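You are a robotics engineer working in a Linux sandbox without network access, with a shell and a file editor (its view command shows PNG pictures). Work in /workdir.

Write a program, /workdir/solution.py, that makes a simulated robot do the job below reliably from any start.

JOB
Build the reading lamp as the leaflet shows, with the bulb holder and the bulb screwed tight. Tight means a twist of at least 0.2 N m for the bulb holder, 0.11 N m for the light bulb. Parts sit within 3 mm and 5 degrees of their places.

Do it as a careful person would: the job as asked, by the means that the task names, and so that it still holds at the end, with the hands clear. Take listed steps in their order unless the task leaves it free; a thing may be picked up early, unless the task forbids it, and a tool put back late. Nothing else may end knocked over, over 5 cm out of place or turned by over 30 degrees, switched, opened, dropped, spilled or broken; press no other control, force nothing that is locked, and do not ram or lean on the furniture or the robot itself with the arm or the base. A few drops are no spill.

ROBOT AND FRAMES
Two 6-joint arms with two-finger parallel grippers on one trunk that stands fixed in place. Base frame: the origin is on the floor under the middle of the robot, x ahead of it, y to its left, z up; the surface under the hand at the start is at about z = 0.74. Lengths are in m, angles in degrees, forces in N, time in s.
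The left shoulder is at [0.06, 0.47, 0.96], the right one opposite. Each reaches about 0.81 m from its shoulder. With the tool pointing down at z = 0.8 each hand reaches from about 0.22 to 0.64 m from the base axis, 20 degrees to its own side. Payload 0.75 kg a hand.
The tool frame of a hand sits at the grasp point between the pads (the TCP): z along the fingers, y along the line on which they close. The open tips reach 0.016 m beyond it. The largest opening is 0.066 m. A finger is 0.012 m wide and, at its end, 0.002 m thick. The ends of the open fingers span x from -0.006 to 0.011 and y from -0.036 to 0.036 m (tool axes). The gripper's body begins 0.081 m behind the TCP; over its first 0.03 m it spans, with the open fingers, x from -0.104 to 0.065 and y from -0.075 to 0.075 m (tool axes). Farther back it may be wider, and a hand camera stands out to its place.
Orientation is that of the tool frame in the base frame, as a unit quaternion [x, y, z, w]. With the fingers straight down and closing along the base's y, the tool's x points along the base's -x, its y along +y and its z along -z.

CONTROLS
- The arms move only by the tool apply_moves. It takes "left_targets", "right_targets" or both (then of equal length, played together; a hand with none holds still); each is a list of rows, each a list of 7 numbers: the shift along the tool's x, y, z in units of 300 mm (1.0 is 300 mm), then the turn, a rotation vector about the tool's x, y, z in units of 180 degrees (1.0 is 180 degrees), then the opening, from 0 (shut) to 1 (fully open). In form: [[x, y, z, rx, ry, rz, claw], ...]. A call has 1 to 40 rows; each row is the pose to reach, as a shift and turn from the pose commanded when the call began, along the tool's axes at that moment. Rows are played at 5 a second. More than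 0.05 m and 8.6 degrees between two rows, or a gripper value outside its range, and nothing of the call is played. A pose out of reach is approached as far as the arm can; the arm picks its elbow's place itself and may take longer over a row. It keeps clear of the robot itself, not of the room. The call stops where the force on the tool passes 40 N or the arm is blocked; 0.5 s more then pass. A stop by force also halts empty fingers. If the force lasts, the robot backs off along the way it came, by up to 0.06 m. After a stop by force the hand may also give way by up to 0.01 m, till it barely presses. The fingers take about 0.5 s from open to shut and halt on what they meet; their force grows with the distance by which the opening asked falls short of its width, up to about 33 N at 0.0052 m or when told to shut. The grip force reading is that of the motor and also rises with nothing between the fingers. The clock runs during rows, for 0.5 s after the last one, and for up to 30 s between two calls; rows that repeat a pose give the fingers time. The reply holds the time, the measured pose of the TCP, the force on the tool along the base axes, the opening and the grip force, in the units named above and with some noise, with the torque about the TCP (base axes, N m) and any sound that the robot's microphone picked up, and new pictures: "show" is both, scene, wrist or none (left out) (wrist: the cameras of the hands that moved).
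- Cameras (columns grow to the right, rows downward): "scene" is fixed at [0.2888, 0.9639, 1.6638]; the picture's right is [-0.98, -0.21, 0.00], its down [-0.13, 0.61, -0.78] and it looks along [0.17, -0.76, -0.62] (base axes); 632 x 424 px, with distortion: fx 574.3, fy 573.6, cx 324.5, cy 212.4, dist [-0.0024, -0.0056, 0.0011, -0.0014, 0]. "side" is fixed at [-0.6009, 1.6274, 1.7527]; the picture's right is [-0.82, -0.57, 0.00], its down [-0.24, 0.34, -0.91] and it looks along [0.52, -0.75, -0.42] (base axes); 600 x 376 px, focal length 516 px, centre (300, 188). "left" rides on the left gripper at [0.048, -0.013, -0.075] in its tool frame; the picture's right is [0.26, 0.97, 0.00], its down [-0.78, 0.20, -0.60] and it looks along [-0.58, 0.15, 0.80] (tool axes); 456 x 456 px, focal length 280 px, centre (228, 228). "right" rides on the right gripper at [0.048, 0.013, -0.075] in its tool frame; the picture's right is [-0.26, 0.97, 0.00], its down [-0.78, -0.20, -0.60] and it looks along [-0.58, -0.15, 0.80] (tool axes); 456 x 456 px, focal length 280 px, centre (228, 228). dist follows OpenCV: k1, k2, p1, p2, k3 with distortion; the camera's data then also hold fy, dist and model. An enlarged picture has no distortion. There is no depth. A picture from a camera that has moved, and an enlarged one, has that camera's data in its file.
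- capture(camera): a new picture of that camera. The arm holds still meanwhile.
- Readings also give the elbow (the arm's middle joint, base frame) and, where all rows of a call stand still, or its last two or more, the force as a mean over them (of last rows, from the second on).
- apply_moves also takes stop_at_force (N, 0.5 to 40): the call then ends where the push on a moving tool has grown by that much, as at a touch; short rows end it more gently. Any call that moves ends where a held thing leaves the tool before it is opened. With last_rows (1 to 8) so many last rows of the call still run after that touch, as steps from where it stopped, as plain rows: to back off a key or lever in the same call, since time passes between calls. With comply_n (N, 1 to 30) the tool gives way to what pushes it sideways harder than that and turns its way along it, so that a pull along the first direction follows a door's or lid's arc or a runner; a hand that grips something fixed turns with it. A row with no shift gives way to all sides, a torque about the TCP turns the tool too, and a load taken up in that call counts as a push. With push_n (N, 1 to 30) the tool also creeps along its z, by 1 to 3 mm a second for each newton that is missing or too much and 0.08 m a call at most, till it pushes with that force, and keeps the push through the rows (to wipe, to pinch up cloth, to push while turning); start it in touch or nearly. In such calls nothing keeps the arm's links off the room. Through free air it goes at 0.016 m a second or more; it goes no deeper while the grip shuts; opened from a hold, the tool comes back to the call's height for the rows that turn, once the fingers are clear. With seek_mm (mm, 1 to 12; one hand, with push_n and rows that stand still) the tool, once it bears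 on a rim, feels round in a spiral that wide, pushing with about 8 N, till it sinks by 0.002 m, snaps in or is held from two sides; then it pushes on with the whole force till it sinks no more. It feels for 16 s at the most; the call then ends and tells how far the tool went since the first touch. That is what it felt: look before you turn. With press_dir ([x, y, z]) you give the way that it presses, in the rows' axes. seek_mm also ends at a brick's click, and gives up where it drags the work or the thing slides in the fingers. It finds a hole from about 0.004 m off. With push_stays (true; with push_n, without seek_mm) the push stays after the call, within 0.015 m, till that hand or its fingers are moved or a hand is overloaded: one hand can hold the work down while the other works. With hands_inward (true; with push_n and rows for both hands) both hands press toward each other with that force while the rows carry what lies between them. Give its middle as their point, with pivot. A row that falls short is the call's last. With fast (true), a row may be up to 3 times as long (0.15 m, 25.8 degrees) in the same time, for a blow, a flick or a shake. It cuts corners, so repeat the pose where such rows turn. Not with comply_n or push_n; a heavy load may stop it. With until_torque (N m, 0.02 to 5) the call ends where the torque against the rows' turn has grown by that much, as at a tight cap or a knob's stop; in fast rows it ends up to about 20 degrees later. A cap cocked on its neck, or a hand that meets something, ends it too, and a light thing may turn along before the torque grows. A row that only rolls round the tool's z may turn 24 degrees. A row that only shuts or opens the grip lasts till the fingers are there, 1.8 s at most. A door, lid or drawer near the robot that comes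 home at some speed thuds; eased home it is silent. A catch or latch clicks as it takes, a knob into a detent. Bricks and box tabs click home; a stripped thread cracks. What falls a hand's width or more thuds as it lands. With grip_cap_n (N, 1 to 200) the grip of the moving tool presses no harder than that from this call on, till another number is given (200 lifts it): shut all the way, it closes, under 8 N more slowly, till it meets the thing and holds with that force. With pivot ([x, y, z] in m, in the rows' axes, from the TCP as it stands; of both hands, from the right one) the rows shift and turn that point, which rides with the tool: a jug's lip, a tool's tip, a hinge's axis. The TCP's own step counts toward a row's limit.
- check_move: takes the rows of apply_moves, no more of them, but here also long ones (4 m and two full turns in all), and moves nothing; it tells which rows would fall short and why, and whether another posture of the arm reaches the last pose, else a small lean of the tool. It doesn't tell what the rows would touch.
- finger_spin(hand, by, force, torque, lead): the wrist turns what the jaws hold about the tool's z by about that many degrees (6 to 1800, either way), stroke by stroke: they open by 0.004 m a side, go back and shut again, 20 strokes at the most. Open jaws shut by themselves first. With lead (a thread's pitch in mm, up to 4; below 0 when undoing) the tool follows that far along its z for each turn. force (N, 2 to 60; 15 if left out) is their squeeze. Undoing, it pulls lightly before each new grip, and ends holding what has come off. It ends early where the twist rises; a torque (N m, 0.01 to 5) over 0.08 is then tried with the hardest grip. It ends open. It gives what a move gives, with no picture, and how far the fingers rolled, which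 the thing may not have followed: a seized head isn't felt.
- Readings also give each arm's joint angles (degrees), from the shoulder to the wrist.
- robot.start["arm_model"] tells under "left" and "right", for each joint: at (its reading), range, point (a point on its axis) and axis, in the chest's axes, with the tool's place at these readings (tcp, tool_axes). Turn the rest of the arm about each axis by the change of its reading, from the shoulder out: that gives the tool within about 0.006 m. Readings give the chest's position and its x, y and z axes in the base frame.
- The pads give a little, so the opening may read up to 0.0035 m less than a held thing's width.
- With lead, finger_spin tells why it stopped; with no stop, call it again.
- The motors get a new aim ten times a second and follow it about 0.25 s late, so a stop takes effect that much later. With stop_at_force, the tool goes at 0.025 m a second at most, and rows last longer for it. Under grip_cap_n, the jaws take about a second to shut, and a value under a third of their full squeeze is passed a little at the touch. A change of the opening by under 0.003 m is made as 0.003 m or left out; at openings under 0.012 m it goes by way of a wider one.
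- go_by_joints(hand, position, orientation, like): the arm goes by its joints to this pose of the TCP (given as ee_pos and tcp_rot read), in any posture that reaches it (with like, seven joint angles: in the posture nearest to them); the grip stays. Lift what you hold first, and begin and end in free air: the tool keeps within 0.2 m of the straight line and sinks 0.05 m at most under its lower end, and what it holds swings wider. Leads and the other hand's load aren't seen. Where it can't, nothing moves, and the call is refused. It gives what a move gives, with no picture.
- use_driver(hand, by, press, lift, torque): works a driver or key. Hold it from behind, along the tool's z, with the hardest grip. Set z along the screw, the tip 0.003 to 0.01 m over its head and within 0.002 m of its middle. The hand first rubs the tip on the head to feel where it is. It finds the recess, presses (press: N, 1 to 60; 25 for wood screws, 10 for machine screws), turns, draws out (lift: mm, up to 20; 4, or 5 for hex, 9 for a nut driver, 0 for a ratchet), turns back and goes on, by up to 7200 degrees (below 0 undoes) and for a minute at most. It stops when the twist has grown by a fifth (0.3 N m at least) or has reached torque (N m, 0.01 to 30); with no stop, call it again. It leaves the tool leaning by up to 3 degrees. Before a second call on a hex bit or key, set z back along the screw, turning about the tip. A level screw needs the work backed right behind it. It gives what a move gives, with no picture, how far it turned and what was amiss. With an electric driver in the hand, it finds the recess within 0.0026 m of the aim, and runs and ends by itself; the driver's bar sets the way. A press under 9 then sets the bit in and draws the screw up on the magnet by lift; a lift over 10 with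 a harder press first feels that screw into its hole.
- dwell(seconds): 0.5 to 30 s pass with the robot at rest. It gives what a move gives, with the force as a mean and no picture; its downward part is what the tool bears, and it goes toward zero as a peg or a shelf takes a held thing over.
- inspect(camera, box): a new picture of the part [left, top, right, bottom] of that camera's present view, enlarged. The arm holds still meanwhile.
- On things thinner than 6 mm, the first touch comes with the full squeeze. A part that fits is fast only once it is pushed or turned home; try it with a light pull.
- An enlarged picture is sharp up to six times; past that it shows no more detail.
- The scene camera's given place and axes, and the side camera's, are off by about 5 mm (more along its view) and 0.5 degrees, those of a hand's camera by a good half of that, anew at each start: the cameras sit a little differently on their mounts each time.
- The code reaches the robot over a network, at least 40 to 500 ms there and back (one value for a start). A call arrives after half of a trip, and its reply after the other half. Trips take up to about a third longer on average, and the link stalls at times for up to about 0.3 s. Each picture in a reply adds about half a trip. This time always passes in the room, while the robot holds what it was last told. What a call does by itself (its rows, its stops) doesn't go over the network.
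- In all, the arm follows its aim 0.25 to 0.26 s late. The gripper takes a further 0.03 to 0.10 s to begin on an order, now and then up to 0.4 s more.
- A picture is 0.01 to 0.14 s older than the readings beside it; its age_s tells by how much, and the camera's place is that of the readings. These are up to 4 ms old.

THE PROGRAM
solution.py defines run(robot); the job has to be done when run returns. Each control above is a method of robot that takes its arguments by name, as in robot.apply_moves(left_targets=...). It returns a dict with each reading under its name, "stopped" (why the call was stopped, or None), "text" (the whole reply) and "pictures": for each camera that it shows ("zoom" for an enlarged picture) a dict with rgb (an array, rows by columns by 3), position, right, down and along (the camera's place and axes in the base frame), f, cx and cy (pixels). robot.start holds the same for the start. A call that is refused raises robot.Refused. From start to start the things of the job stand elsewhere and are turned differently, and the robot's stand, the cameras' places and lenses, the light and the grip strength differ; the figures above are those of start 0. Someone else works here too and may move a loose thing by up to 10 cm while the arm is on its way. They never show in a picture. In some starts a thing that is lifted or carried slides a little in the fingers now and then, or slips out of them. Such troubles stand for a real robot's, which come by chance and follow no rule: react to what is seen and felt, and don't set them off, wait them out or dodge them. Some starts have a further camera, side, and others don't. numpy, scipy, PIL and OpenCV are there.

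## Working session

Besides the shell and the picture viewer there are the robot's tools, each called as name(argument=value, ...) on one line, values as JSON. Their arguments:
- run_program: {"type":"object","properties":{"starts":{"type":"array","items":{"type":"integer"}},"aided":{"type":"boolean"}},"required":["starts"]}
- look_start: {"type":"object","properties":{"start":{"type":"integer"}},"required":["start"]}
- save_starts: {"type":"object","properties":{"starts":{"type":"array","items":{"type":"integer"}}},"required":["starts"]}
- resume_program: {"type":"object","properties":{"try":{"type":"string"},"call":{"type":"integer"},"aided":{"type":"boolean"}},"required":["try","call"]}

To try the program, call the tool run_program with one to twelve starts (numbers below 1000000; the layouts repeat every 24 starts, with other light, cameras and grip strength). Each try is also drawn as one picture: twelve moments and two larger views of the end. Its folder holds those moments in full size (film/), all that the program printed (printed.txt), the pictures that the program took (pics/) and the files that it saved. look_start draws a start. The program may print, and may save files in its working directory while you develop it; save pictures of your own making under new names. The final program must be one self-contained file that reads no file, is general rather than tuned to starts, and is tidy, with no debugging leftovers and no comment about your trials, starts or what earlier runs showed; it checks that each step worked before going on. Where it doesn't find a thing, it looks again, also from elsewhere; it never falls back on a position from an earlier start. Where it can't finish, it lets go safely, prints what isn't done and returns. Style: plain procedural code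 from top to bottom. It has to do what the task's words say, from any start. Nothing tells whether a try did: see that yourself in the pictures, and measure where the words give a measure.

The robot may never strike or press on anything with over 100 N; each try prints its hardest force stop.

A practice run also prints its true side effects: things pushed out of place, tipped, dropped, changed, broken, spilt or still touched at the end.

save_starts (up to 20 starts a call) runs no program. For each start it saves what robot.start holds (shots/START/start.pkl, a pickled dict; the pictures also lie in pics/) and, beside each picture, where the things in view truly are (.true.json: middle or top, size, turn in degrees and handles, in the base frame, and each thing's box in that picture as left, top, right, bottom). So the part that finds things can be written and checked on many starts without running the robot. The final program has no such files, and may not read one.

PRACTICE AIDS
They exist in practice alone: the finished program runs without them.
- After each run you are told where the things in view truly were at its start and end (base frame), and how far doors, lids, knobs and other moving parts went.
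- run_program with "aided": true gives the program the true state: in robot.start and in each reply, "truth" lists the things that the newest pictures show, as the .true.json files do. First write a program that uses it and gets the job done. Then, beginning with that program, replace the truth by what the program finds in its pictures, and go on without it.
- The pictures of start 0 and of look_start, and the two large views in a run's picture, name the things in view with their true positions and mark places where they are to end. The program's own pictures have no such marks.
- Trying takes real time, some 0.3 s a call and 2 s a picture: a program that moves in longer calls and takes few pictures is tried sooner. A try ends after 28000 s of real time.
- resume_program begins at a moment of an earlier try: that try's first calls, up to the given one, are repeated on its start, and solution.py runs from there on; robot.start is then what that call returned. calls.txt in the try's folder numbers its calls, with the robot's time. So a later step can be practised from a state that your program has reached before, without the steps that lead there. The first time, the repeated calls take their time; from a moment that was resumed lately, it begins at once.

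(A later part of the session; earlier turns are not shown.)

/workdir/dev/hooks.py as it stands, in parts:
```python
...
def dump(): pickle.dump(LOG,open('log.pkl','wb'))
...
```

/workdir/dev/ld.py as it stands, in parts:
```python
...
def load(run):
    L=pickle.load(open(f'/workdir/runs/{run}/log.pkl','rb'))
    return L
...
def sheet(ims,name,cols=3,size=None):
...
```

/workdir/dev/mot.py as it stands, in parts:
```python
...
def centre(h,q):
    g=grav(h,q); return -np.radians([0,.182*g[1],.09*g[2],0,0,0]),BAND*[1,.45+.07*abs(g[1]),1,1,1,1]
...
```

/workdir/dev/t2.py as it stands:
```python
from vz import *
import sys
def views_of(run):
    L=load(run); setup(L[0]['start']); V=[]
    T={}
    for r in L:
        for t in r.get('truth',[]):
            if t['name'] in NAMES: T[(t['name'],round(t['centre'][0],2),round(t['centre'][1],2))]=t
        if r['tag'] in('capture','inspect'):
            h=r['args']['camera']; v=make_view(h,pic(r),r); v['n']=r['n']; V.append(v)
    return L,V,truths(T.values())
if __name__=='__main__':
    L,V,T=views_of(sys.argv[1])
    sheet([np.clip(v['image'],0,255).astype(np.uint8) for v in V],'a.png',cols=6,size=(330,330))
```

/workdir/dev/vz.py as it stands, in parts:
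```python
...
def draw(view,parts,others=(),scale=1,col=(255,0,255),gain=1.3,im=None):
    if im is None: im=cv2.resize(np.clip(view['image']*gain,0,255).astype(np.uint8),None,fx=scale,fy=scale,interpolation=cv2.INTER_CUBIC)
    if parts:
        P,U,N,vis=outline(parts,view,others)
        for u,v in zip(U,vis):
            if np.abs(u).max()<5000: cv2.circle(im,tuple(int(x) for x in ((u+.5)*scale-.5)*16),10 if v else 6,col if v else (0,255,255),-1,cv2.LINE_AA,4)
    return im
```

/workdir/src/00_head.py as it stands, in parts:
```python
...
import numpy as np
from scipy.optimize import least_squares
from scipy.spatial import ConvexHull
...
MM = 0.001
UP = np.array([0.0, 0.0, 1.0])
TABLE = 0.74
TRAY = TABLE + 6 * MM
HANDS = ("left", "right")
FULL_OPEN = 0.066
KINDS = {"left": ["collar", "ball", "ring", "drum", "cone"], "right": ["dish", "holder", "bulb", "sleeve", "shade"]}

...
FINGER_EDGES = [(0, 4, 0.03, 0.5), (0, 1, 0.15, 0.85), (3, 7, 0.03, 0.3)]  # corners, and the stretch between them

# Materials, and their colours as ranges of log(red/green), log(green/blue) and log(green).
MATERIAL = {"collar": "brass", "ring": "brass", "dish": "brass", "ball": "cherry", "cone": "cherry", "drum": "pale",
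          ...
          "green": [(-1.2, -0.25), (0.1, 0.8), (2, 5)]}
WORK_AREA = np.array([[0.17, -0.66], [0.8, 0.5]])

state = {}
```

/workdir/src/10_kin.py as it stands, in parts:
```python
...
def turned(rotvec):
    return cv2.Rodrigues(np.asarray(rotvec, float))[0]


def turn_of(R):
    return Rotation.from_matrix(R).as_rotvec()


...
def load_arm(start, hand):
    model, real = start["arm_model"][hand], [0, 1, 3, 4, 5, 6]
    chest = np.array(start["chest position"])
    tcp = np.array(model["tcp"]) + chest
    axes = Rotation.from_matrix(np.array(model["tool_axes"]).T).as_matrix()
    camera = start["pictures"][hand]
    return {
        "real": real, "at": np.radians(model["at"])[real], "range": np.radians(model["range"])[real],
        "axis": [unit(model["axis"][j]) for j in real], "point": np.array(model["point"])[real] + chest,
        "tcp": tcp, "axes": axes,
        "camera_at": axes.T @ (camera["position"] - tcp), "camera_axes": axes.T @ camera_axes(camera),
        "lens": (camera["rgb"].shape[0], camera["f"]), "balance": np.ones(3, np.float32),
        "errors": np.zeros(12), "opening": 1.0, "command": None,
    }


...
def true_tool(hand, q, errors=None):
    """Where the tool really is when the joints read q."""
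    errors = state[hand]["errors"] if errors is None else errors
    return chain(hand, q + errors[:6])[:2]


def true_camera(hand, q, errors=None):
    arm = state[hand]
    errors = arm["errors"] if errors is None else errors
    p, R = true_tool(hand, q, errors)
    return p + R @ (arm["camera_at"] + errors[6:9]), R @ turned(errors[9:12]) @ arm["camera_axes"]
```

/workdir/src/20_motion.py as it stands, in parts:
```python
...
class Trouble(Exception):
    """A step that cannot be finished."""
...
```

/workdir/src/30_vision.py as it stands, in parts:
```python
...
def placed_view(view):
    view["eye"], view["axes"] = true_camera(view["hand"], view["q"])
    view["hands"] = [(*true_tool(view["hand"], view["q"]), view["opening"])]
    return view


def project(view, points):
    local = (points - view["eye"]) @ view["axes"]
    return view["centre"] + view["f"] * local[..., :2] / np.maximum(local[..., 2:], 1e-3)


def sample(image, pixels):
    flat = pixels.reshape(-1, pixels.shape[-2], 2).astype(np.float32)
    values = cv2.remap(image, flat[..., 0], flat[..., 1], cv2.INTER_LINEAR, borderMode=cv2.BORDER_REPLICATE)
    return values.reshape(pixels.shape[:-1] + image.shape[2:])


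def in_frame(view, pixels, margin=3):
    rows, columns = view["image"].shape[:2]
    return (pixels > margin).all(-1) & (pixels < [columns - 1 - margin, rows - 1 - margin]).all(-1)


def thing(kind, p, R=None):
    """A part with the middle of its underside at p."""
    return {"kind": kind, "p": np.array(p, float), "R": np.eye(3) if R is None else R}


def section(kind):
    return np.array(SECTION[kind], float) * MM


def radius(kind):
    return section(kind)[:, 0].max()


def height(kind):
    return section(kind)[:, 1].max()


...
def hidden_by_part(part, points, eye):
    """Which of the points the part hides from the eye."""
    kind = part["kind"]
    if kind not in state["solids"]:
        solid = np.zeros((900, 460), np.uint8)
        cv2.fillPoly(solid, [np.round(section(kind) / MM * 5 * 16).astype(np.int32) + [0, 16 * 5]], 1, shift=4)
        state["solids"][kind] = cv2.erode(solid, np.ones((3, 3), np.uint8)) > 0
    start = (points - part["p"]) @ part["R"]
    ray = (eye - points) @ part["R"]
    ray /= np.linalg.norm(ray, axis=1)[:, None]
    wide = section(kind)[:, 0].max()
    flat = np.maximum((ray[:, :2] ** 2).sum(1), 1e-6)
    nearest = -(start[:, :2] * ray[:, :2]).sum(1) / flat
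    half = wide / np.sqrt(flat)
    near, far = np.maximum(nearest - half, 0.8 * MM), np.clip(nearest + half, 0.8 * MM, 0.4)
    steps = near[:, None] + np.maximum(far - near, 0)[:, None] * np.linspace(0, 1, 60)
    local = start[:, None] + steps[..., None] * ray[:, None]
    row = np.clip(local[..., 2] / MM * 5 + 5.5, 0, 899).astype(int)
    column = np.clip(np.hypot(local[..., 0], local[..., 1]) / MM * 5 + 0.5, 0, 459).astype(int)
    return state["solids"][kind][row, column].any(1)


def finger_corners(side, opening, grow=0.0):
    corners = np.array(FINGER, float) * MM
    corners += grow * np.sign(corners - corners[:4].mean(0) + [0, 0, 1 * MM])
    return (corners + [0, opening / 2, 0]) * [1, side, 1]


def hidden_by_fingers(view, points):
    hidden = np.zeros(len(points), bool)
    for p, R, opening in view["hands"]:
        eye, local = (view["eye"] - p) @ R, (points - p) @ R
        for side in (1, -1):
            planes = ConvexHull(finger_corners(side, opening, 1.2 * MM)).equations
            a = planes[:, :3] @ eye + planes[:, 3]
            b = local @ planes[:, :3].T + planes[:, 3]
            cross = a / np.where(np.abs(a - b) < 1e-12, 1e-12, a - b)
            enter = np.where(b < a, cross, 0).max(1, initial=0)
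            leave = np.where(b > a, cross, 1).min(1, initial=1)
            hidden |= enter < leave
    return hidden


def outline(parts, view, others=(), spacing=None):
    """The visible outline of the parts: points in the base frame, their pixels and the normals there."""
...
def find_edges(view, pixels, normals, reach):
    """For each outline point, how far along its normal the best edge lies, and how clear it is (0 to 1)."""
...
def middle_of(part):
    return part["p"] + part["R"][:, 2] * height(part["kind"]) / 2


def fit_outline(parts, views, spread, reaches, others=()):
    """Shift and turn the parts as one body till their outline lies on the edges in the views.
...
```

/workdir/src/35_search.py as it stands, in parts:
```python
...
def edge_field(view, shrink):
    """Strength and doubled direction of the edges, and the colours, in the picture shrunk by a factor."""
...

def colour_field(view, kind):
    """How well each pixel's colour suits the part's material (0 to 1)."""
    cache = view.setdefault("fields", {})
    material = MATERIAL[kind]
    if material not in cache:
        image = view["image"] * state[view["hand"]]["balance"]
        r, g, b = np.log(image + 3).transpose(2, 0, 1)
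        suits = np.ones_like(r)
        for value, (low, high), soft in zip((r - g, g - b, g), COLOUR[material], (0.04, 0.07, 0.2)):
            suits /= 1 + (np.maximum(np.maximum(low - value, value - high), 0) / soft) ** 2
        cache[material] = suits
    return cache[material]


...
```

```bash
cd /workdir; python3 - <<'E'
s=open('src/00_head.py').read()
a=s.index('# Materials'); b=s.index('WORK_AREA')
s=s[:a]+'''# Materials, and their colours as ranges of log(red/green), log(green/blue) and log(green), less those of the table.
MATERIAL = {"collar": "brass", "ring": "brass", "dish": "brass", "ball": "cherry", "cone": "cherry", "drum": "pale",
            "rod": "steel", "slab": "pale", "sleeve": "pale", "bulb": "pale", "holder": "black", "shade": "green"}
COLOUR = {"brass": [[(-0.1, 0.35), (0.35, 1.6), (-1.8, 1)], [(-0.2, 0.2), (-0.2, 1), (0.58, 2)]],
          "cherry": [[(0.2, 0.7), (-0.1, 0.5), (-2.6, -0.6)]], "pale": [[(-0.05, 0.06), (-0.1, 0.1), (-1.2, 0.5)]],
          "steel": [[(-0.15, 0.02), (-0.25, 0.02), (-1.6, 0.5)]], "black": [[(-0.2, 0.05), (-0.3, 0.05), (-4, -1.4)]],
          "green": [[(-1, -0.3), (-0.05, 0.45), (-2.2, -0.3)]]}
'''+s[b:]
open('src/00_head.py','w').write(s)
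s=open('src/10_kin.py').read()
s=s.replace('"balance": np.ones(3, np.float32)','"tint": np.zeros(3, np.float32)')
open('src/10_kin.py','w').write(s)

s=open('src/30_vision.py').read()
s=s.replace('''    view["hands"] = [(*true_tool(view["hand"], view["q"]), view["opening"])]
''','''    view["tool"] = true_tool(view["hand"], view["q"])
    view["fingers"] = [ConvexHull(finger_corners(side, view["opening"], 1.2 * MM)).equations for side in (1, -1)]
''')
a=s.index('    hidden = np.zeros(len(points), bool)\n    for p, R, opening'); b=s.index('    return hidden\n')
s=s[:a]+'''    hidden = np.zeros(len(points), bool)
    p, R = view["tool"]
    eye, local = (view["eye"] - p) @ R, (points - p) @ R
    for planes in view["fingers"]:
        a = planes[:, :3] @ eye + planes[:, 3]
        b = local @ planes[:, :3].T + planes[:, 3]
        cross = a / np.where(np.abs(a - b) < 1e-12, 1e-12, a - b)
        hidden |= np.where(b < a, cross, 0).max(1) < np.where(b > a, cross, 1).min(1)
'''+s[b:]
s=s.replace('''    steps = near[:, None] + np.maximum(far - near, 0)[:, None] * np.linspace(0, 1, 60)
    local = start[:, None] + steps[..., None] * ray[:, None]
''','''    close = np.linalg.norm(start[:, :2] + nearest[:, None] * ray[:, :2], axis=1) < wide
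    steps = near[close, None] + np.maximum(far - near, 0)[close, None] * np.linspace(0, 1, 60)
    local = start[close, None] + steps[..., None] * ray[close, None]
''').replace('''    return state["solids"][kind][row, column].any(1)
''','''    close[close] = state["solids"][kind][row, column].any(1)
    return close
''')
s=s.replace('''    return part["p"] + part["R"][:, 2] * height(part["kind"]) / 2''','''    return part["p"] + part["R"][:, 2] * (section(part["kind"])[0, 1] + height(part["kind"])) / 2''')
open('src/30_vision.py','w').write(s)

s=open('src/35_search.py').read()
a=s.index('def colour_field')
s=s[:a]+'''def hues(image):
    r, g, b = np.moveaxis(np.log(image + 3), -1, 0)
    return np.stack([r - g, g - b, g], -1)


def measure_tint(views):
    """The colour of the table in these pictures: the median of their brighter pixels."""
    pixels = hues(np.concatenate([view["image"][::8, ::8].reshape(-1, 3) for view in views]))
    return np.median(pixels[pixels[:, 2] > np.percentile(pixels[:, 2], 60)], 0)


def colour_field(view, kind):
    """How well each pixel's colour suits the part's material (0 to 1)."""
    cache = view.setdefault("fields", {})
    material = MATERIAL[kind]
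    if material not in cache:
        values = hues(view["image"]) - state[view["hand"]]["tint"]
        boxes = np.array(COLOUR[material], np.float32)
        beyond = [np.maximum(np.maximum(box[:, 0] - values, values - box[:, 1]), 0) for box in boxes]
        cache[material] = np.max([1 / (1 + ((gap / np.float32([0.04, 0.07, 0.12])) ** 2).sum(2)) for gap in beyond], 0)
    return cache[material]


def match(view, part, shifts, others=()):
    """How well the part, moved by each of the shifts, matches the picture's edges and colours, and how much of it shows."""
    kind = part["kind"]
    depth = (middle_of(part) - view["eye"]) @ view["axes"][:, 2]
    if depth < 0.04 or not in_frame(view, project(view, middle_of(part)), -30):
        return np.zeros(len(shifts)), 0.0
    spacing = max(radius(kind) / 7, 2 * MM)
    points, pixels, normals, visible = outline([part], view, others, spacing)
    shown = visible.sum() / len(outline([part], view, (), spacing)[0] if others else points)
    if shown < 0.4:
        return np.zeros(len(shifts)), 0.0
    rim = ConvexHull(pixels).vertices
    low, high = points[rim].min(0), points[rim].max(0)
    middle = (low + high) / 2 if kind != "rod" else points[rim] * UP + part["p"] * (1 - UP)
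    inside = np.vstack([(middle + (points[rim] - middle) * share)[visible[rim]] for share in (0.45, 0.8)])
    outside = (middle + (points[rim] - middle) * 1.3)[visible[rim]]
    if len(outside) < 3:
        return np.zeros(len(shifts)), 0.0
    field = edge_field(view, max(1, round(min(radius(kind), 30 * MM) * view["f"] / depth / 13)))
    doubled = np.c_[normals[:, 0] ** 2 - normals[:, 1] ** 2, 2 * normals[:, 0] * normals[:, 1]][visible]
    pixels = project(view, points[visible] + shifts[:, None])
    score = np.maximum(((sample(field, pixels) * doubled).sum(2) * in_frame(view, pixels)).mean(1), 0)
    score *= 0.15 + 0.85 * sample(colour_field(view, kind), project(view, inside + shifts[:, None])).mean(1)
    if MATERIAL[kind] in ("brass", "cherry", "green"):
        score *= 1 - 0.8 * sample(colour_field(view, kind), project(view, outside + shifts[:, None])).mean(1)
    return score, shown


def best_match(views, part, half, others=()):
    """The best place for the part within a square of this half width, and its mean score in the views that show it."""
    pitch = min(max(radius(part["kind"]) / 12, 1.2 * MM), 3 * MM)
    line = np.linspace(-half, half, 2 * math.ceil(half / pitch) + 1)
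    shifts = np.stack(np.meshgrid(line, line, [0.0]), -1).reshape(-1, 3)
    matches = [match(view, part, shifts, others) for view in views]
    scores = sum(score * shown for score, shown in matches) / max(sum(shown for _, shown in matches), 0.3 + 0.4 * len(views))
    return float(scores.max()), thing(part["kind"], part["p"] + shifts[scores.argmax()], part["R"])


def search(views, kind, centre, within, others=(), count=1):
    """The best places for an upright part within a distance of the centre: a list of (score, part)."""
    found, tile = [], 0.05
    tiles = np.arange(-math.ceil(within / tile - 0.5), math.ceil(within / tile - 0.5) + 1) * tile
    for dx in tiles:
        for dy in tiles:
            p = centre + np.array([dx, dy, 0])
            if math.hypot(dx, dy) < within + tile * 0.71 and (WORK_AREA[0] < p[:2]).all() and (p[:2] < WORK_AREA[1]).all():
                found.append(best_match(views, thing(kind, p), min(tile / 2, within), others))
    best = []
    for score, part in sorted(found, key=lambda entry: -entry[0]):
        if len(best) < count and score > 0 and not any(overlap(part, other) for _, other in best):
            best.append((score, part))
    return best


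def overlap(part, other):
    return np.linalg.norm((part["p"] - other["p"])[:2]) < 0.75 * (radius(part["kind"]) + radius(other["kind"]))


def resting(kind):
    """The height of a part's underside as it is laid out."""
    return TABLE if kind in ("rod", "slab") else TRAY + 4 * MM if kind == "bulb" else TRAY


def identify(views, kinds, centre, within):
    """Find the parts of these kinds, the clearest first, and no two in one place."""
    candidates = [entry for kind in set(kinds) for entry in search(views, kind, np.r_[centre[:2], resting(kind)], within, count=4)]
    parts = []
    for score, part in sorted(candidates, key=lambda entry: -entry[0]):
        wanted = [other["kind"] for other in parts].count(part["kind"]) < kinds.count(part["kind"])
        if score > 0.2 and wanted and not any(overlap(part, other) for other in parts):
            part["score"] = score
            parts.append(part)
    return parts
'''
open('src/35_search.py','w').write(s)
s=open('src/00_head.py').read().replace('"ring", "drum", "cone"], "right"','"ring", "drum", "ring", "cone"], "right"'); open('src/00_head.py','w').write(s)
E
cat > src/40_calib.py <<'E'


# ---------------------------------------------------------------- calibration

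def measure_mount(hand, views):
    """The camera's mounting error as told by the open fingers' edges, and its information matrix."""
    arm = state[hand]
    grey = np.median([view["image"].mean(2, keepdims=True) for view in views], 0)
    view = {"f": views[0]["f"], "centre": views[0]["centre"], "image": 60 * np.log(grey + 8)}
    points, ahead = [], []
    for side in (1, -1):
        corners = finger_corners(side, views[0]["opening"])
        for a, b, first, last in FINGER_EDGES:
            for line, lead in ((points, 0), (ahead, 0.01)):
                line.extend(corners[a] + (corners[b] - corners[a]) * (np.linspace(first, last, 16)[:, None] + lead))

    def pixels_at(mount, line):
        placed = {**view, "eye": arm["camera_at"] + mount[:3], "axes": turned(mount[3:]) @ arm["camera_axes"]}
        return project(placed, np.array(line))

    mount, spread = np.zeros(6), np.array([3 * MM, 3 * MM, 4 * MM, 0.005, 0.005, 0.005])
    for reach in (24, 16, 10, 6, 3, 2, 2):
        pixels = pixels_at(mount, points)
        normals = (pixels_at(mount, ahead) - pixels)[:, ::-1] * [1, -1]
        normals /= np.linalg.norm(normals, axis=1)[:, None]
        miss, clear = find_edges(view, pixels, normals, reach)
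        J = np.stack([((pixels_at(mount + 1e-6 * e, points) - pixels) * normals).sum(1) / 1e-6 for e in np.eye(6)], 1)
        w = (clear > 0.02) / (1 + (2 * miss / reach) ** 2) / max(reach / 2, 2) ** 2
        information = (J.T * w) @ J + np.diag(spread ** -2)
        mount += np.linalg.solve(information, (J.T * w) @ miss - mount / spread ** 2)
    return mount, information


def adjust():
    """Find the joint offsets, the cameras' mounts and the parts' places that best explain all sightings."""
    sightings, noise = state["sightings"], 0.0015
    views = {id(view): view for view, _, _ in sightings}
    parts = list({id(part): part for _, part, _ in sightings}.values())
    index = {id(part): i for i, part in enumerate(parts)}
    middles = np.array([middle_of(part) for part in parts])

    def misses(x):
        errors = dict(zip(HANDS, x[:24].reshape(2, 12)))
        cameras = {key: true_camera(view["hand"], view["q"], errors[view["hand"]]) for key, view in views.items()}
        places = middles + x[24:].reshape(-1, 3)
        local = np.array([(places[index[id(part)]] - cameras[id(view)][0]) @ cameras[id(view)][1] for view, part, _ in sightings])
        return (local[:, :2] / local[:, 2:] - [ray for _, _, ray in sightings]) / noise

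    x = np.r_[state["left"]["errors"], state["right"]["errors"], np.zeros(middles.size)]
    expected = np.r_[np.zeros(6), state["left"]["mount"][0], np.zeros(6), state["right"]["mount"][0], np.zeros(middles.size)]
    offsets = np.diag(np.radians([2, 0.7, 0.7, 3, 2, 3]) ** -2)
    prior = block_diag(offsets, state["left"]["mount"][1], offsets, state["right"]["mount"][1],
                       *[np.diag(np.array([0.1, 0.1, 0.5 * MM]) ** -2)] * len(parts))
    for soft in (30, 10, 4, 2, 1.5, 1.5):
        now = misses(x)
        J = np.stack([(misses(x + 1e-6 * e) - now).ravel() / 1e-6 for e in np.eye(len(x))], 1)
        w = np.repeat(1 / (1 + (now ** 2).sum(1) / soft ** 2), 2)
        x = x - np.linalg.solve((J.T * w) @ J + prior, (J.T * w) @ now.ravel() + prior @ (x - expected))
    for hand, errors in zip(HANDS, x[:24].reshape(2, 12)):
        state[hand]["errors"] = errors
    for part, shift in zip(parts, x[24:].reshape(-1, 3)):
        part["p"][:2] += shift[:2]
    for view in views.values():
        placed_view(view)
    return np.linalg.norm(misses(x), axis=1) * noise


def sight(view, parts, others, reaches):
    """The direction in which the view shows the middle of the first of these parts, which are about there, or None."""
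    points, _, _, visible = outline(parts, view, others)
    if len(points) < 20 or visible.mean() < 0.75:
        return None
    fitted, share = fit_outline(parts, [view], [0.01, 0.01, 0.01, 1e-5, 1e-5, 0.03], reaches, others)
    local = (middle_of(fitted[0]) - view["eye"]) @ view["axes"]
    return local[:2] / local[2] if share > 0.3 else None


def calibrate(hand, views, parts):
    """Calibrate an arm from views of the parts; gives the parts as they are then seen."""
    arm, earlier = state[hand], [entry for entry in state["sightings"] if entry[0]["hand"] != hand]
    arm["mount"] = measure_mount(hand, views)
    arm["errors"][6:] = arm["mount"][0]
    rough = [(view, part, sight(view, [found], [], (4 * MM, 2 * MM))) for view in map(placed_view, views) for part in parts
             for score, found in search([view], part["kind"], part["p"], 0.06) if score > 0.25]
    state["sightings"] = earlier + [entry for entry in rough if entry[2] is not None]
    adjust()
    parts = identify(views[::2], KINDS[hand], np.mean([part["p"] for part in parts], 0), 0.2)
    for reaches in ((4 * MM, 2 * MM, MM), (2 * MM, MM)):
        fine = [(view, part, sight(view, [part], [other for other in parts if other is not part], reaches))
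                for view in views for part in parts]
        state["sightings"] = earlier + [entry for entry in fine if entry[2] is not None]
        misses = adjust()[len(earlier):]
    if len(misses) < 12 or np.median(misses) > 0.004:
        raise Trouble(f"the {hand} arm's pictures do not agree with each other")
    state['dbg'] = misses
    return parts
E
sed -i 's/^from scipy.optimize import least_squares/from scipy.linalg import block_diag/' src/00_head.py
sed -i 's/"errors": np.zeros(12), "opening"/"errors": np.zeros(12), "mount": (np.zeros(6), np.eye(6) * 1e5), "opening"/' src/10_kin.py
cd dev; cat > t4.py <<'E'
from t2 import *
import time
def calib_run(run,verbose=True):
    L,V,T=views_of(run); state['sightings']=[]; allp=[]
    def err(p):
        t=min([t for t in T if t['kind']==p['kind']],key=lambda t:np.linalg.norm(t['p']-p['p'])); return ((p['p']-t['p'])[:2]*1000).round().astype(int).tolist()
    for h in HANDS:
        t0=time.time(); vs=[v for v in V if v['hand']==h]; state[h]['tint']=measure_tint(vs[:1]); 
        parts=identify(vs[:1],KINDS[h],np.array([.5,.25 if h=='left' else -.35]),.3)
        print(run,h,'first',[(p['kind'],round(p['score'],2),err(p)) for p in parts],round(time.time()-t0))
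        state[h]['tint']=measure_tint(vs)
        for v in vs: v['fields']={}
        parts=calibrate(h,vs,parts); M=state['dbg']*280; e=state[h]['errors']
        print('    then',[(p['kind'],round(p['score'],2),err(p)) for p in parts],round(time.time()-t0))
        print('    n',len(M),np.percentile(M,[50,90]).round(2),np.degrees(e[:6]).round(2),(e[6:9]*1000).round(1),np.degrees(e[9:]).round(2))
        fv=vs[-1:] if h=='left' else vs[-2:]
        b=search(fv,'rod',np.array([.55,-.07,TABLE]),.15,count=3); print('    rod',[(round(s,2),err(p)) for s,p in b])
        sl=[best_match(fv,thing('slab',b[0][1]['p'],turned(UP*np.radians(y))),2*MM)[0] for y in range(0,90,3)]
        ty=[t for t in T if t['kind']=='slab'][0]; print('    slab',np.argmax(sl)*3,round(np.degrees(turn_of(ty['R'])[2])%90),round(max(sl),2),round(np.median(sl),2))
        allp+=parts
    return L,V,T,allp
if __name__=='__main__':
    for run in sys.argv[1:]:
        L,V,T,parts=calib_run(run)
        pickle.dump(({h:state[h]['errors'] for h in HANDS},parts),open(f'/workdir/runs/{run}/cal2.pkl','wb'))
E
python3 t4.py 012_start{0,1,2} > o1.txt & python3 t4.py 012_start{3,5,8}; wait; cat o1.txt
```

```text
012_start3 left first [('ring', 0.89, [1, 4]), ('cone', 0.82, [-3, 5]), ('collar', 0.8, [2, 9]), ('ring', 0.76, [-4, 8]), ('drum', 0.63, [0, 11]), ('ball', 0.58, [-3, 13])] 5
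    then [('ring', 0.87, [-2, 0]), ('ring', 0.82, [-2, -1]), ('collar', 0.81, [-2, -1]), ('drum', 0.74, [-2, -2]), ('cone', 0.65, [-1, 0]), ('ball', 0.6, [-2, -1])] 29
    n 41 [0.19 0.44] [-0.01 -0.02  0.21  0.36 -0.17 -2.88] [-2.9 -1.2  0.9] [ 0.1  -0.   -0.15]
    rod [(0.42, [-1, 2]), (0.37, [-3, 10]), (0.35, [5, -17])]
    slab 21 21 0.75 0.11
012_start3 right first [('dish', 0.86, [0, -9]), ('bulb', 0.85, [12, -8]), ('sleeve', 0.67, [-1, 2]), ('shade', 0.62, [3, 17]), ('holder', 0.43, [11, 0])] 6
    then [('dish', 0.77, [-2, 3]), ('bulb', 0.72, [-1, 3]), ('sleeve', 0.64, [-2, 4]), ('holder', 0.52, [-2, 3]), ('shade', 0.51, [-2, 5])] 40
    n 49 [0.21 0.47] [-0.   -0.2   0.13  1.    0.12  7.29] [-0.1  1.5 -4.1] [-0.29  0.28 -0.22]
    rod [(0.39, [-5, 4]), (0.31, [-149, -41]), (0.3, [5, 137])]
    slab 24 21 0.49 0.07
012_start5 left first [('ring', 0.91, [-1, 13]), ('cone', 0.8, [3, 12]), ('collar', 0.75, [-3, 11]), ('ring', 0.72, [-1, 8]), ('drum', 0.66, [-7, 8]), ('ball', 0.62, [-5, 6])] 5
    then [('collar', 0.79, [4, -2]), ('ring', 0.79, [5, -2]), ('drum', 0.72, [5, -3]), ('cone', 0.63, [6, -2]), ('ball', 0.6, [6, -3]), ('ring', 0.39, [4, -2])] 30
    n 41 [0.22 0.4 ] [-0.   -0.18  0.11  0.63 -1.52  1.89] [ 3.2 -4.4 -4.8] [-0.01 -0.    0.24]
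    rod [(0.49, [-2, 12]), (0.44, [-3, 21]), (0.21, [-14, 156])]
    slab 0 1 0.67 0.15
012_start5 right first [('bulb', 0.86, [11, -20]), ('dish', 0.83, [8, -22]), ('sleeve', 0.65, [9, -13]), ('shade', 0.59, [13, -11]), ('holder', 0.45, [14, -20])] 6
    then [('dish', 0.78, [-8, 14]), ('bulb', 0.76, [-6, 15]), ('sleeve', 0.65, [-8, 16]), ('shade', 0.51, [-7, 20]), ('holder', 0.45, [-6, 17])] 40
    n 47 [0.3  0.63] [-0.01 -0.41  0.3   4.65  1.13  0.73] [-2.5 -2.9  3.4] [-0.25 -0.17 -0.19]
    rod [(0.31, [-143, -30]), (0.29, [-14, 17]), (0.21, [-5, 19])]
    slab 0 1 0.1 0.06
012_start8 left first [('ring', 0.88, [5, 24]), ('ring', 0.81, [11, 17]), ('collar', 0.77, [6, 16]), ('cone', 0.72, [11, 22]), ('drum', 0.65, [3, 9]), ('ball', 0.59, [14, 9])] 5
    then [('ring', 0.84, [-3, -14]), ('collar', 0.8, [-5, -14]), ('drum', 0.7, [-5, -17]), ('ball', 0.58, [-3, -16]), ('cone', 0.54, [-3, -12]), ('ring', 0.39, [-5, -12])] 31
    n 40 [0.27 0.49] [-0.02 -0.04 -0.23  4.18 -0.2   2.53] [1.2 0.4 0.6] [ 0.18 -0.22 -0.11]
    rod [(0.28, [1, 15]), (0.23, [-55, -135]), (0.19, [-16, -139])]
    slab 0 7 0.5 0.12
012_start8 right first [('bulb', 0.83, [25, -6]), ('dish', 0.83, [26, -8]), ('shade', 0.62, [25, -4]), ('holder', 0.49, [26, -6]), ('sleeve', 0.46, [19, -6])] 6
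    then [('dish', 0.73, [-11, 6]), ('bulb', 0.7, [-10, 6]), ('sleeve', 0.63, [-12, 6]), ('holder', 0.52, [-10, 6]), ('shade', 0.52, [-10, 8])] 44
    n 49 [0.27 0.62] [-0.01 -0.34  0.18  2.36  3.03  0.81] [ 5.3  4.7 -7. ] [0.28 0.02 0.14]
    rod [(0.33, [34, 191]), (0.28, [5, 8]), (0.22, [3, 146])]
    slab 57 7 0.03 0.01
012_start0 left first [('collar', 0.8, [0, 14]), ('ring', 0.78, [3, 13]), ('drum', 0.71, [-4, 11]), ('ring', 0.7, [3, 15]), ('cone', 0.69, [4, 15]), ('ball', 0.62, [-1, 9])] 5
    then [('ring', 0.83, [5, -6]), ('collar', 0.81, [5, -5]), ('drum', 0.74, [3, -6]), ('ring', 0.66, [5, -5]), ('ball', 0.6, [3, -6]), ('cone', 0.59, [5, -5])] 30
    n 40 [0.2  0.56] [-0.01  0.5  -0.67  1.69 -1.21  1.18] [ 2.7 -1.1 -4.1] [ 0.15 -0.03 -0.07]
    rod [(0.45, [-1, 7]), (0.44, [-4, 21]), (0.31, [4, -50])]
    slab 63 66 0.32 0.08
012_start0 right first [('dish', 0.84, [11, 1]), ('bulb', 0.76, [15, 2]), ('sleeve', 0.63, [11, 5]), ('shade', 0.58, [15, 12]), ('holder', 0.36, [17, 4])] 6
    then [('dish', 0.75, [-6, 0]), ('bulb', 0.71, [-6, -1]), ('sleeve', 0.63, [-6, -1]), ('shade', 0.53, [-5, -1]), ('holder', 0.48, [-6, -1])] 40
    n 49 [0.33 0.59] [ 0.   -0.32  0.15  0.33  1.91  2.87] [1.9 3.1 1.2] [ 0.4  -0.01  0.19]
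    rod [(0.26, [-6, -1]), (0.24, [31, 200]), (0.22, [5, 161])]
    slab 66 66 0.39 0.1
012_start1 left first [('ring', 0.91, [0, -5]), ('cone', 0.81, [-2, -3]), ('collar', 0.79, [2, -4]), ('ring', 0.78, [1, -2]), ('drum', 0.61, [5, -3]), ('ball', 0.58, [3, -2])] 5
    then [('ring', 0.83, [-2, 0]), ('collar', 0.8, [-2, 1]), ('drum', 0.72, [-1, 0]), ('ball', 0.62, [-2, 0]), ('cone', 0.61, [-2, 0]), ('ring', 0.4, [-2, 1])] 30
    n 39 [0.21 0.37] [ 0.    0.04 -0.06 -0.14  0.39 -0.26] [-2.4  2.2  6.1] [0.09 0.23 0.26]
    rod [(0.53, [1, -15]), (0.45, [2, -29]), (0.31, [-3, 21])]
    slab 81 83 0.42 0.1
012_start1 right first [('bulb', 0.87, [-5, 10]), ('dish', 0.83, [-3, 12]), ('shade', 0.59, [-6, 7]), ('sleeve', 0.52, [0, 7]), ('holder', 0.47, [-6, 10])] 7
    then [('bulb', 0.76, [-2, -6]), ('dish', 0.71, [-1, -5]), ('sleeve', 0.63, [-1, -7]), ('holder', 0.53, [-1, -6]), ('shade', 0.48, [-1, -7])] 42
    n 48 [0.36 0.67] [ 0.   -0.49  0.33 -1.57  0.22 -1.14] [-2.2  0.4  0.4] [0.42 0.18 0.53]
    rod [(0.25, [-139, 3]), (0.23, [-11, 171]), (0.2, [-105, 28])]
    slab 9 83 0.06 0.02
012_start2 left first [('ring', 0.92, [3, -1]), ('cone', 0.78, [0, 0]), ('collar', 0.76, [4, 5]), ('ring', 0.73, [-1, 3]), ('drum', 0.66, [1, 8]), ('ball', 0.54, [-2, 9])] 5
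    then [('ring', 0.81, [0, -2]), ('collar', 0.8, [0, 0]), ('ring', 0.73, [1, -1]), ('cone', 0.69, [0, -1]), ('drum', 0.68, [0, -1]), ('ball', 0.59, [0, -1])] 30
    n 40 [0.32 0.7 ] [-0.    0.02  0.06  0.19  0.03 -2.45] [ 2.1 -0.5 -4. ] [-0.01 -0.42  0.02]
    rod [(0.49, [4, -1]), (0.45, [5, -10]), (0.27, [12, -58])]
    slab 87 84 0.76 0.13
012_start2 right first [('bulb', 0.89, [2, 3]), ('dish', 0.84, [1, 4]), ('sleeve', 0.77, [0, 4]), ('shade', 0.61, [1, 6]), ('holder', 0.54, [2, 3])] 6
    then [('bulb', 0.75, [1, -1]), ('dish', 0.66, [2, 0]), ('sleeve', 0.66, [1, 0]), ('shade', 0.55, [1, 0]), ('holder', 0.4, [1, 0])] 45
    n 43 [0.36 0.77] [ 0.   -0.1  -0.05 -0.12  0.44 -0.04] [ 0.6 -3.4  3.2] [-0.14 -0.59  0.07]
    rod [(0.42, [0, 0]), (0.24, [-12, 142]), (0.22, [-99, -2])]
    slab 84 84 0.65 0.07
```

```bash
cd /workdir; python3 - <<'E'
s=open('src/35_search.py').read()
a=s.index('def best_match'); b=s.index('def overlap')
s=s[:a]+'''def best_match(views, body, half, others=()):
    """The best place for a body of parts within a square of this half width, and its mean score in the views."""
    pitch = min(max(radius(body[0]["kind"]) / 12, 1.8 * MM), 3 * MM)
    line = np.linspace(-half, half, 2 * math.ceil(half / pitch) + 1)
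    shifts = np.stack(np.meshgrid(line, line, [0.0]), -1).reshape(-1, 3)
    matches = [match(view, part, shifts, [other for other in [*body, *others] if other is not part])
               for view in views for part in body]
    scores = sum(score * shown for score, shown in matches) / max(sum(shown for _, shown in matches), 0.3 + 0.4 * len(matches))
    return float(scores.max()), [thing(part["kind"], part["p"] + shifts[scores.argmax()], part["R"]) for part in body]


def tiles_around(centre, within):
    """Middles and half width of squares that cover the work area within a distance of the centre."""
    tile = 0.05
    count = math.ceil(within / tile - 0.5)
    steps = [np.array([dx, dy, 0]) * tile for dx in range(-count, count + 1) for dy in range(-count, count + 1)]
    places = [centre + step for step in steps if np.linalg.norm(step) < within + tile * 0.71]
    return [p for p in places if (WORK_AREA[0] < p[:2]).all() and (p[:2] < WORK_AREA[1]).all()], min(tile / 2, within)


def search(views, kind, centre, within, others=(), count=1):
    """The best places for an upright part within a distance of the centre: a list of (score, part)."""
    places, half = tiles_around(centre, within)
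    best = []
    for score, (part,) in sorted((best_match(views, [thing(kind, p)], half, others) for p in places), key=lambda entry: -entry[0]):
        if len(best) < count and score > 0 and not any(overlap(part, other) for _, other in best):
            best.append((score, part))
    return best


def search_foot(views, centre, within):
    """The score, place and turn of the best match for the foot's slab and rod."""
    places, half = tiles_around(centre, within)
    matches = (best_match(views, [thing(kind, p, turned(UP * yaw)) for kind in ("rod", "slab")], half)
               for p in places for yaw in np.radians(np.arange(0, 90, 7.5)))
    score, (rod, _) = max(matches, key=lambda entry: entry[0])
    return score, rod


'''+s[b:]
s=s.replace('''def identify(views, kinds, centre, within):
    """Find the parts of these kinds, the clearest first, and no two in one place."""
    candidates = [entry for kind in set(kinds) for entry in search(views, kind, np.r_[centre[:2], resting(kind)], within, count=4)]''','''def identify(views, kinds, centre, within, known=()):
    """Find the parts of these kinds, the clearest first, and no two in one place."""
    candidates = [entry for kind in sorted(set(kinds)) for entry in search(views, kind, np.r_[centre[:2], resting(kind)], within, count=4)]''')
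s=s.replace("if score > 0.2 and wanted and not any(overlap(part, other) for other in parts):","if score > 0.3 and wanted and not any(overlap(part, other) for other in [*parts, *known]):")
open('src/35_search.py','w').write(s)
s=open('src/40_calib.py').read()
s=s.replace('''    parts = identify(views[::2], KINDS[hand], np.mean([part["p"] for part in parts], 0), 0.2)
''','').replace("; gives the parts as they are then seen.",", and correct the parts' places.").replace("    return parts\n","")
open('src/40_calib.py','w').write(s)
s=open('dev/t4.py').read()
s=s.replace("parts=calibrate(h,vs,parts);","calibrate(h,vs,parts);")
a=s.index("        b=search(fv,'rod'"); b=s.index("        allp+=")
s=s[:a]+'''        for f in ([fv] if h=='left' else [fv[:1],fv[1:],fv]):
            t0=time.time(); sc,rod=search_foot(f,np.array([.55,-.07,TABLE]),.12); ty=[t for t in T if t['kind']=='slab'][0]
            print('    foot',round(sc,2),err(rod),round(np.degrees(turn_of(rod['R'])[2])),round(np.degrees(turn_of(ty['R'])[2])%90),round(time.time()-t0))
'''+s[b:]
open('dev/t4.py','w').write(s)
E
cd dev; python3 t4.py 012_start{0,1,2} > o1.txt & python3 t4.py 012_start{3,5,8} >o2.txt; wait; cat o1.txt o2.txt | grep -v first | cut -c1-150
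```

```text
    then [('collar', 0.8, [5, -5]), ('ring', 0.78, [5, -6]), ('ring', 0.71, [5, -5]), ('cone', 0.71, [5, -5]), ('drum', 0.71, [3, -6]), ('ball', 0.62,
    n 40 [0.21 0.47] [-0.01  0.5  -0.67  1.69 -1.21  1.18] [ 2.7 -1.1 -4.1] [ 0.15 -0.03 -0.07]
    foot 0.49 [-3, 22] 60 66 9
    then [('dish', 0.84, [-6, 0]), ('bulb', 0.74, [-6, -1]), ('sleeve', 0.63, [-6, -1]), ('shade', 0.58, [-5, -1]), ('holder', 0.35, [-6, -1])] 16
    n 49 [0.32 0.59] [ 0.   -0.31  0.15  0.33  1.91  2.87] [1.9 3.1 1.2] [ 0.4  -0.01  0.19]
    foot 0.35 [4, 11] 68 66 9
    foot 0.5 [-6, 0] 68 66 8
    foot 0.29 [-6, -2] 68 66 17
    then [('ring', 0.92, [-2, 1]), ('cone', 0.83, [-1, 0]), ('collar', 0.79, [-2, 1]), ('ring', 0.75, [-2, 0]), ('drum', 0.61, [-1, 0]), ('ball', 0.58
    n 39 [0.2  0.36] [ 0.    0.05 -0.07 -0.14  0.39 -0.28] [-2.4  2.2  6.1] [0.09 0.23 0.25]
    foot 0.62 [-1, -4] 82 83 9
    then [('bulb', 0.87, [-1, -6]), ('dish', 0.83, [-1, -5]), ('shade', 0.59, [-1, -7]), ('sleeve', 0.52, [-1, -7]), ('holder', 0.45, [-1, -6])] 16
    n 48 [0.34 0.73] [ 0.   -0.44  0.28 -1.58  0.24 -1.14] [-2.2  0.4  0.4] [0.42 0.18 0.53]
    foot 0.31 [-6, 8] 82 83 9
    foot 0.52 [3, -6] 82 83 8
    foot 0.28 [3, -6] 82 83 17
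    then [('ring', 0.93, [1, -1]), ('cone', 0.79, [0, -1]), ('collar', 0.76, [0, 0]), ('ring', 0.71, [0, -2]), ('drum', 0.66, [0, -1]), ('ball', 0.54,
    n 40 [0.32 0.7 ] [-0.    0.01  0.07  0.19  0.02 -2.44] [ 2.1 -0.5 -4. ] [-0.01 -0.41  0.02]
    foot 0.57 [3, -1] 82 84 9
    then [('bulb', 0.89, [1, -1]), ('dish', 0.84, [2, 0]), ('sleeve', 0.77, [1, 0]), ('shade', 0.61, [1, 0]), ('holder', 0.54, [1, 0])] 16
    n 43 [0.36 0.82] [ 0.   -0.1  -0.06 -0.12  0.45 -0.04] [ 0.6 -3.4  3.2] [-0.14 -0.59  0.07]
    foot 0.49 [1, 1] 82 84 9
    foot 0.56 [1, 1] 82 84 8
    foot 0.52 [1, 1] 82 84 17
    then [('ring', 0.91, [-2, 0]), ('cone', 0.82, [-1, 0]), ('collar', 0.8, [-2, -1]), ('ring', 0.77, [-2, -1]), ('drum', 0.63, [-2, -2]), ('ball', 0.
    n 41 [0.19 0.45] [-0.01 -0.02  0.2   0.36 -0.17 -2.87] [-2.9 -1.2  0.9] [ 0.1  -0.01 -0.15]
    foot 0.59 [0, -1] 22 21 9
    then [('bulb', 0.86, [-1, 3]), ('dish', 0.86, [-2, 3]), ('sleeve', 0.67, [-2, 4]), ('shade', 0.62, [-2, 5]), ('holder', 0.43, [-2, 3])] 17
    n 49 [0.21 0.46] [ 0.   -0.2   0.12  1.    0.12  7.29] [-0.1  1.5 -4.1] [-0.29  0.27 -0.22]
    foot 0.41 [0, 6] 30 21 9
    foot 0.6 [-4, 4] 22 21 8
    foot 0.45 [-4, 4] 22 21 17
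    then [('ring', 0.9, [4, -2]), ('cone', 0.79, [5, -2]), ('collar', 0.75, [4, -2]), ('ring', 0.71, [5, -2]), ('drum', 0.66, [5, -3]), ('ball', 0.62,
    n 41 [0.24 0.49] [-0.   -0.15  0.1   0.63 -1.51  1.93] [ 3.2 -4.4 -4.8] [0.   0.   0.25]
    foot 0.53 [-1, 12] 0 1 9
    then [('bulb', 0.83, [-6, 15]), ('dish', 0.83, [-8, 14]), ('sleeve', 0.65, [-8, 16]), ('shade', 0.59, [-7, 20]), ('holder', 0.45, [-6, 17])] 16
    n 47 [0.28 0.62] [-0.01 -0.41  0.3   4.65  1.12  0.74] [-2.5 -2.9  3.4] [-0.25 -0.17 -0.19]
    foot 0.38 [18, -8] 7 1 9
    foot 0.58 [-14, 17] 0 1 8
    foot 0.3 [-14, 17] 0 1 18
    then [('ring', 0.86, [-5, -12]), ('ring', 0.81, [-3, -14]), ('collar', 0.77, [-5, -14]), ('cone', 0.7, [-3, -12]), ('drum', 0.65, [-5, -16]), ('ba
    n 40 [0.26 0.5 ] [-0.02 -0.04 -0.22  4.18 -0.2   2.56] [1.2 0.4 0.6] [ 0.19 -0.22 -0.11]
    foot 0.39 [3, 16] 0 7 9
    then [('dish', 0.83, [-11, 6]), ('bulb', 0.8, [-10, 6]), ('shade', 0.62, [-10, 8]), ('holder', 0.49, [-10, 6]), ('sleeve', 0.46, [-12, 6])] 17
    n 48 [0.29 0.64] [-0.   -0.35  0.19  2.36  3.03  0.82] [ 5.3  4.7 -7. ] [0.28 0.03 0.13]
    foot 0.36 [11, 10] 7 7 9
    foot 0.51 [-13, 7] 7 7 8
    foot 0.32 [-15, 7] 7 7 17
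```

```bash
cd /workdir/dev; cat > t14.py <<'E'
from t2 import *
ims=[]
for run,h,k in (('012_start0','left',-1),('012_start8','left',-1),('012_start5','right',-2),('012_start5','right',-1)):
    L,V,T=views_of(run); E,_=pickle.load(open(f'/workdir/runs/{run}/cal2.pkl','rb')); state[h]['errors']=E[h]
    vs=[placed_view(v) for v in V if v['hand']==h]; state[h]['tint']=measure_tint(vs); v=vs[k]
    sc,rod=search_foot([v],np.array([.55,-.07,TABLE]),.12); body=[rod,thing('slab',rod['p'],rod['R'])]
    b2,sh=fit_outline(body,[v],[.02,.02,.02,.01,.01,.1],np.array([10,6,4,2,1])*MM); print(sc,rod['p'],b2[0]['p'],sh,[t['p'] for t in T if t['kind']=='rod'],np.degrees(v['q']).round())
    im=draw(v,body,scale=2); im=draw(v,b2,scale=2,im=im,col=(0,255,0)); u=project(v,rod['p']+[0,0,.06])*2; x,y=np.clip(u.astype(int)-230,0,912-460); ims.append(im[y:y+460,x:x+460])
sheet(ims,'a.png',cols=4)
E
python3 t14.py
```

```text
0.578201378407251 [ 0.5446 -0.1075  0.74  ] [ 0.5452 -0.1135  0.7322] 0.7815534472465515 [array([ 0.544, -0.106,  0.74 ])] [  41.   28.   67.    4.   50. -128.]
0.6076011349158996 [ 0.5393 -0.1057  0.74  ] [ 0.54   -0.1078  0.7356] 0.9020346999168396 [array([ 0.551, -0.093,  0.74 ])] [  42.   28.   67.    4.   50. -127.]
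0.5638056728483776 [ 0.5393 -0.0468  0.74  ] [ 0.5401 -0.0456  0.7386] 0.7295519709587097 [array([ 0.553, -0.064,  0.74 ])] [40. 31. 50. -0. 88.  2.]
0.5813210057731133 [ 0.5393 -0.0468  0.74  ] [ 0.5401 -0.0471  0.7388] 0.828106164932251 [array([ 0.553, -0.064,  0.74 ])] [ 45.  14.  89.  -5.  44. 128.]
```

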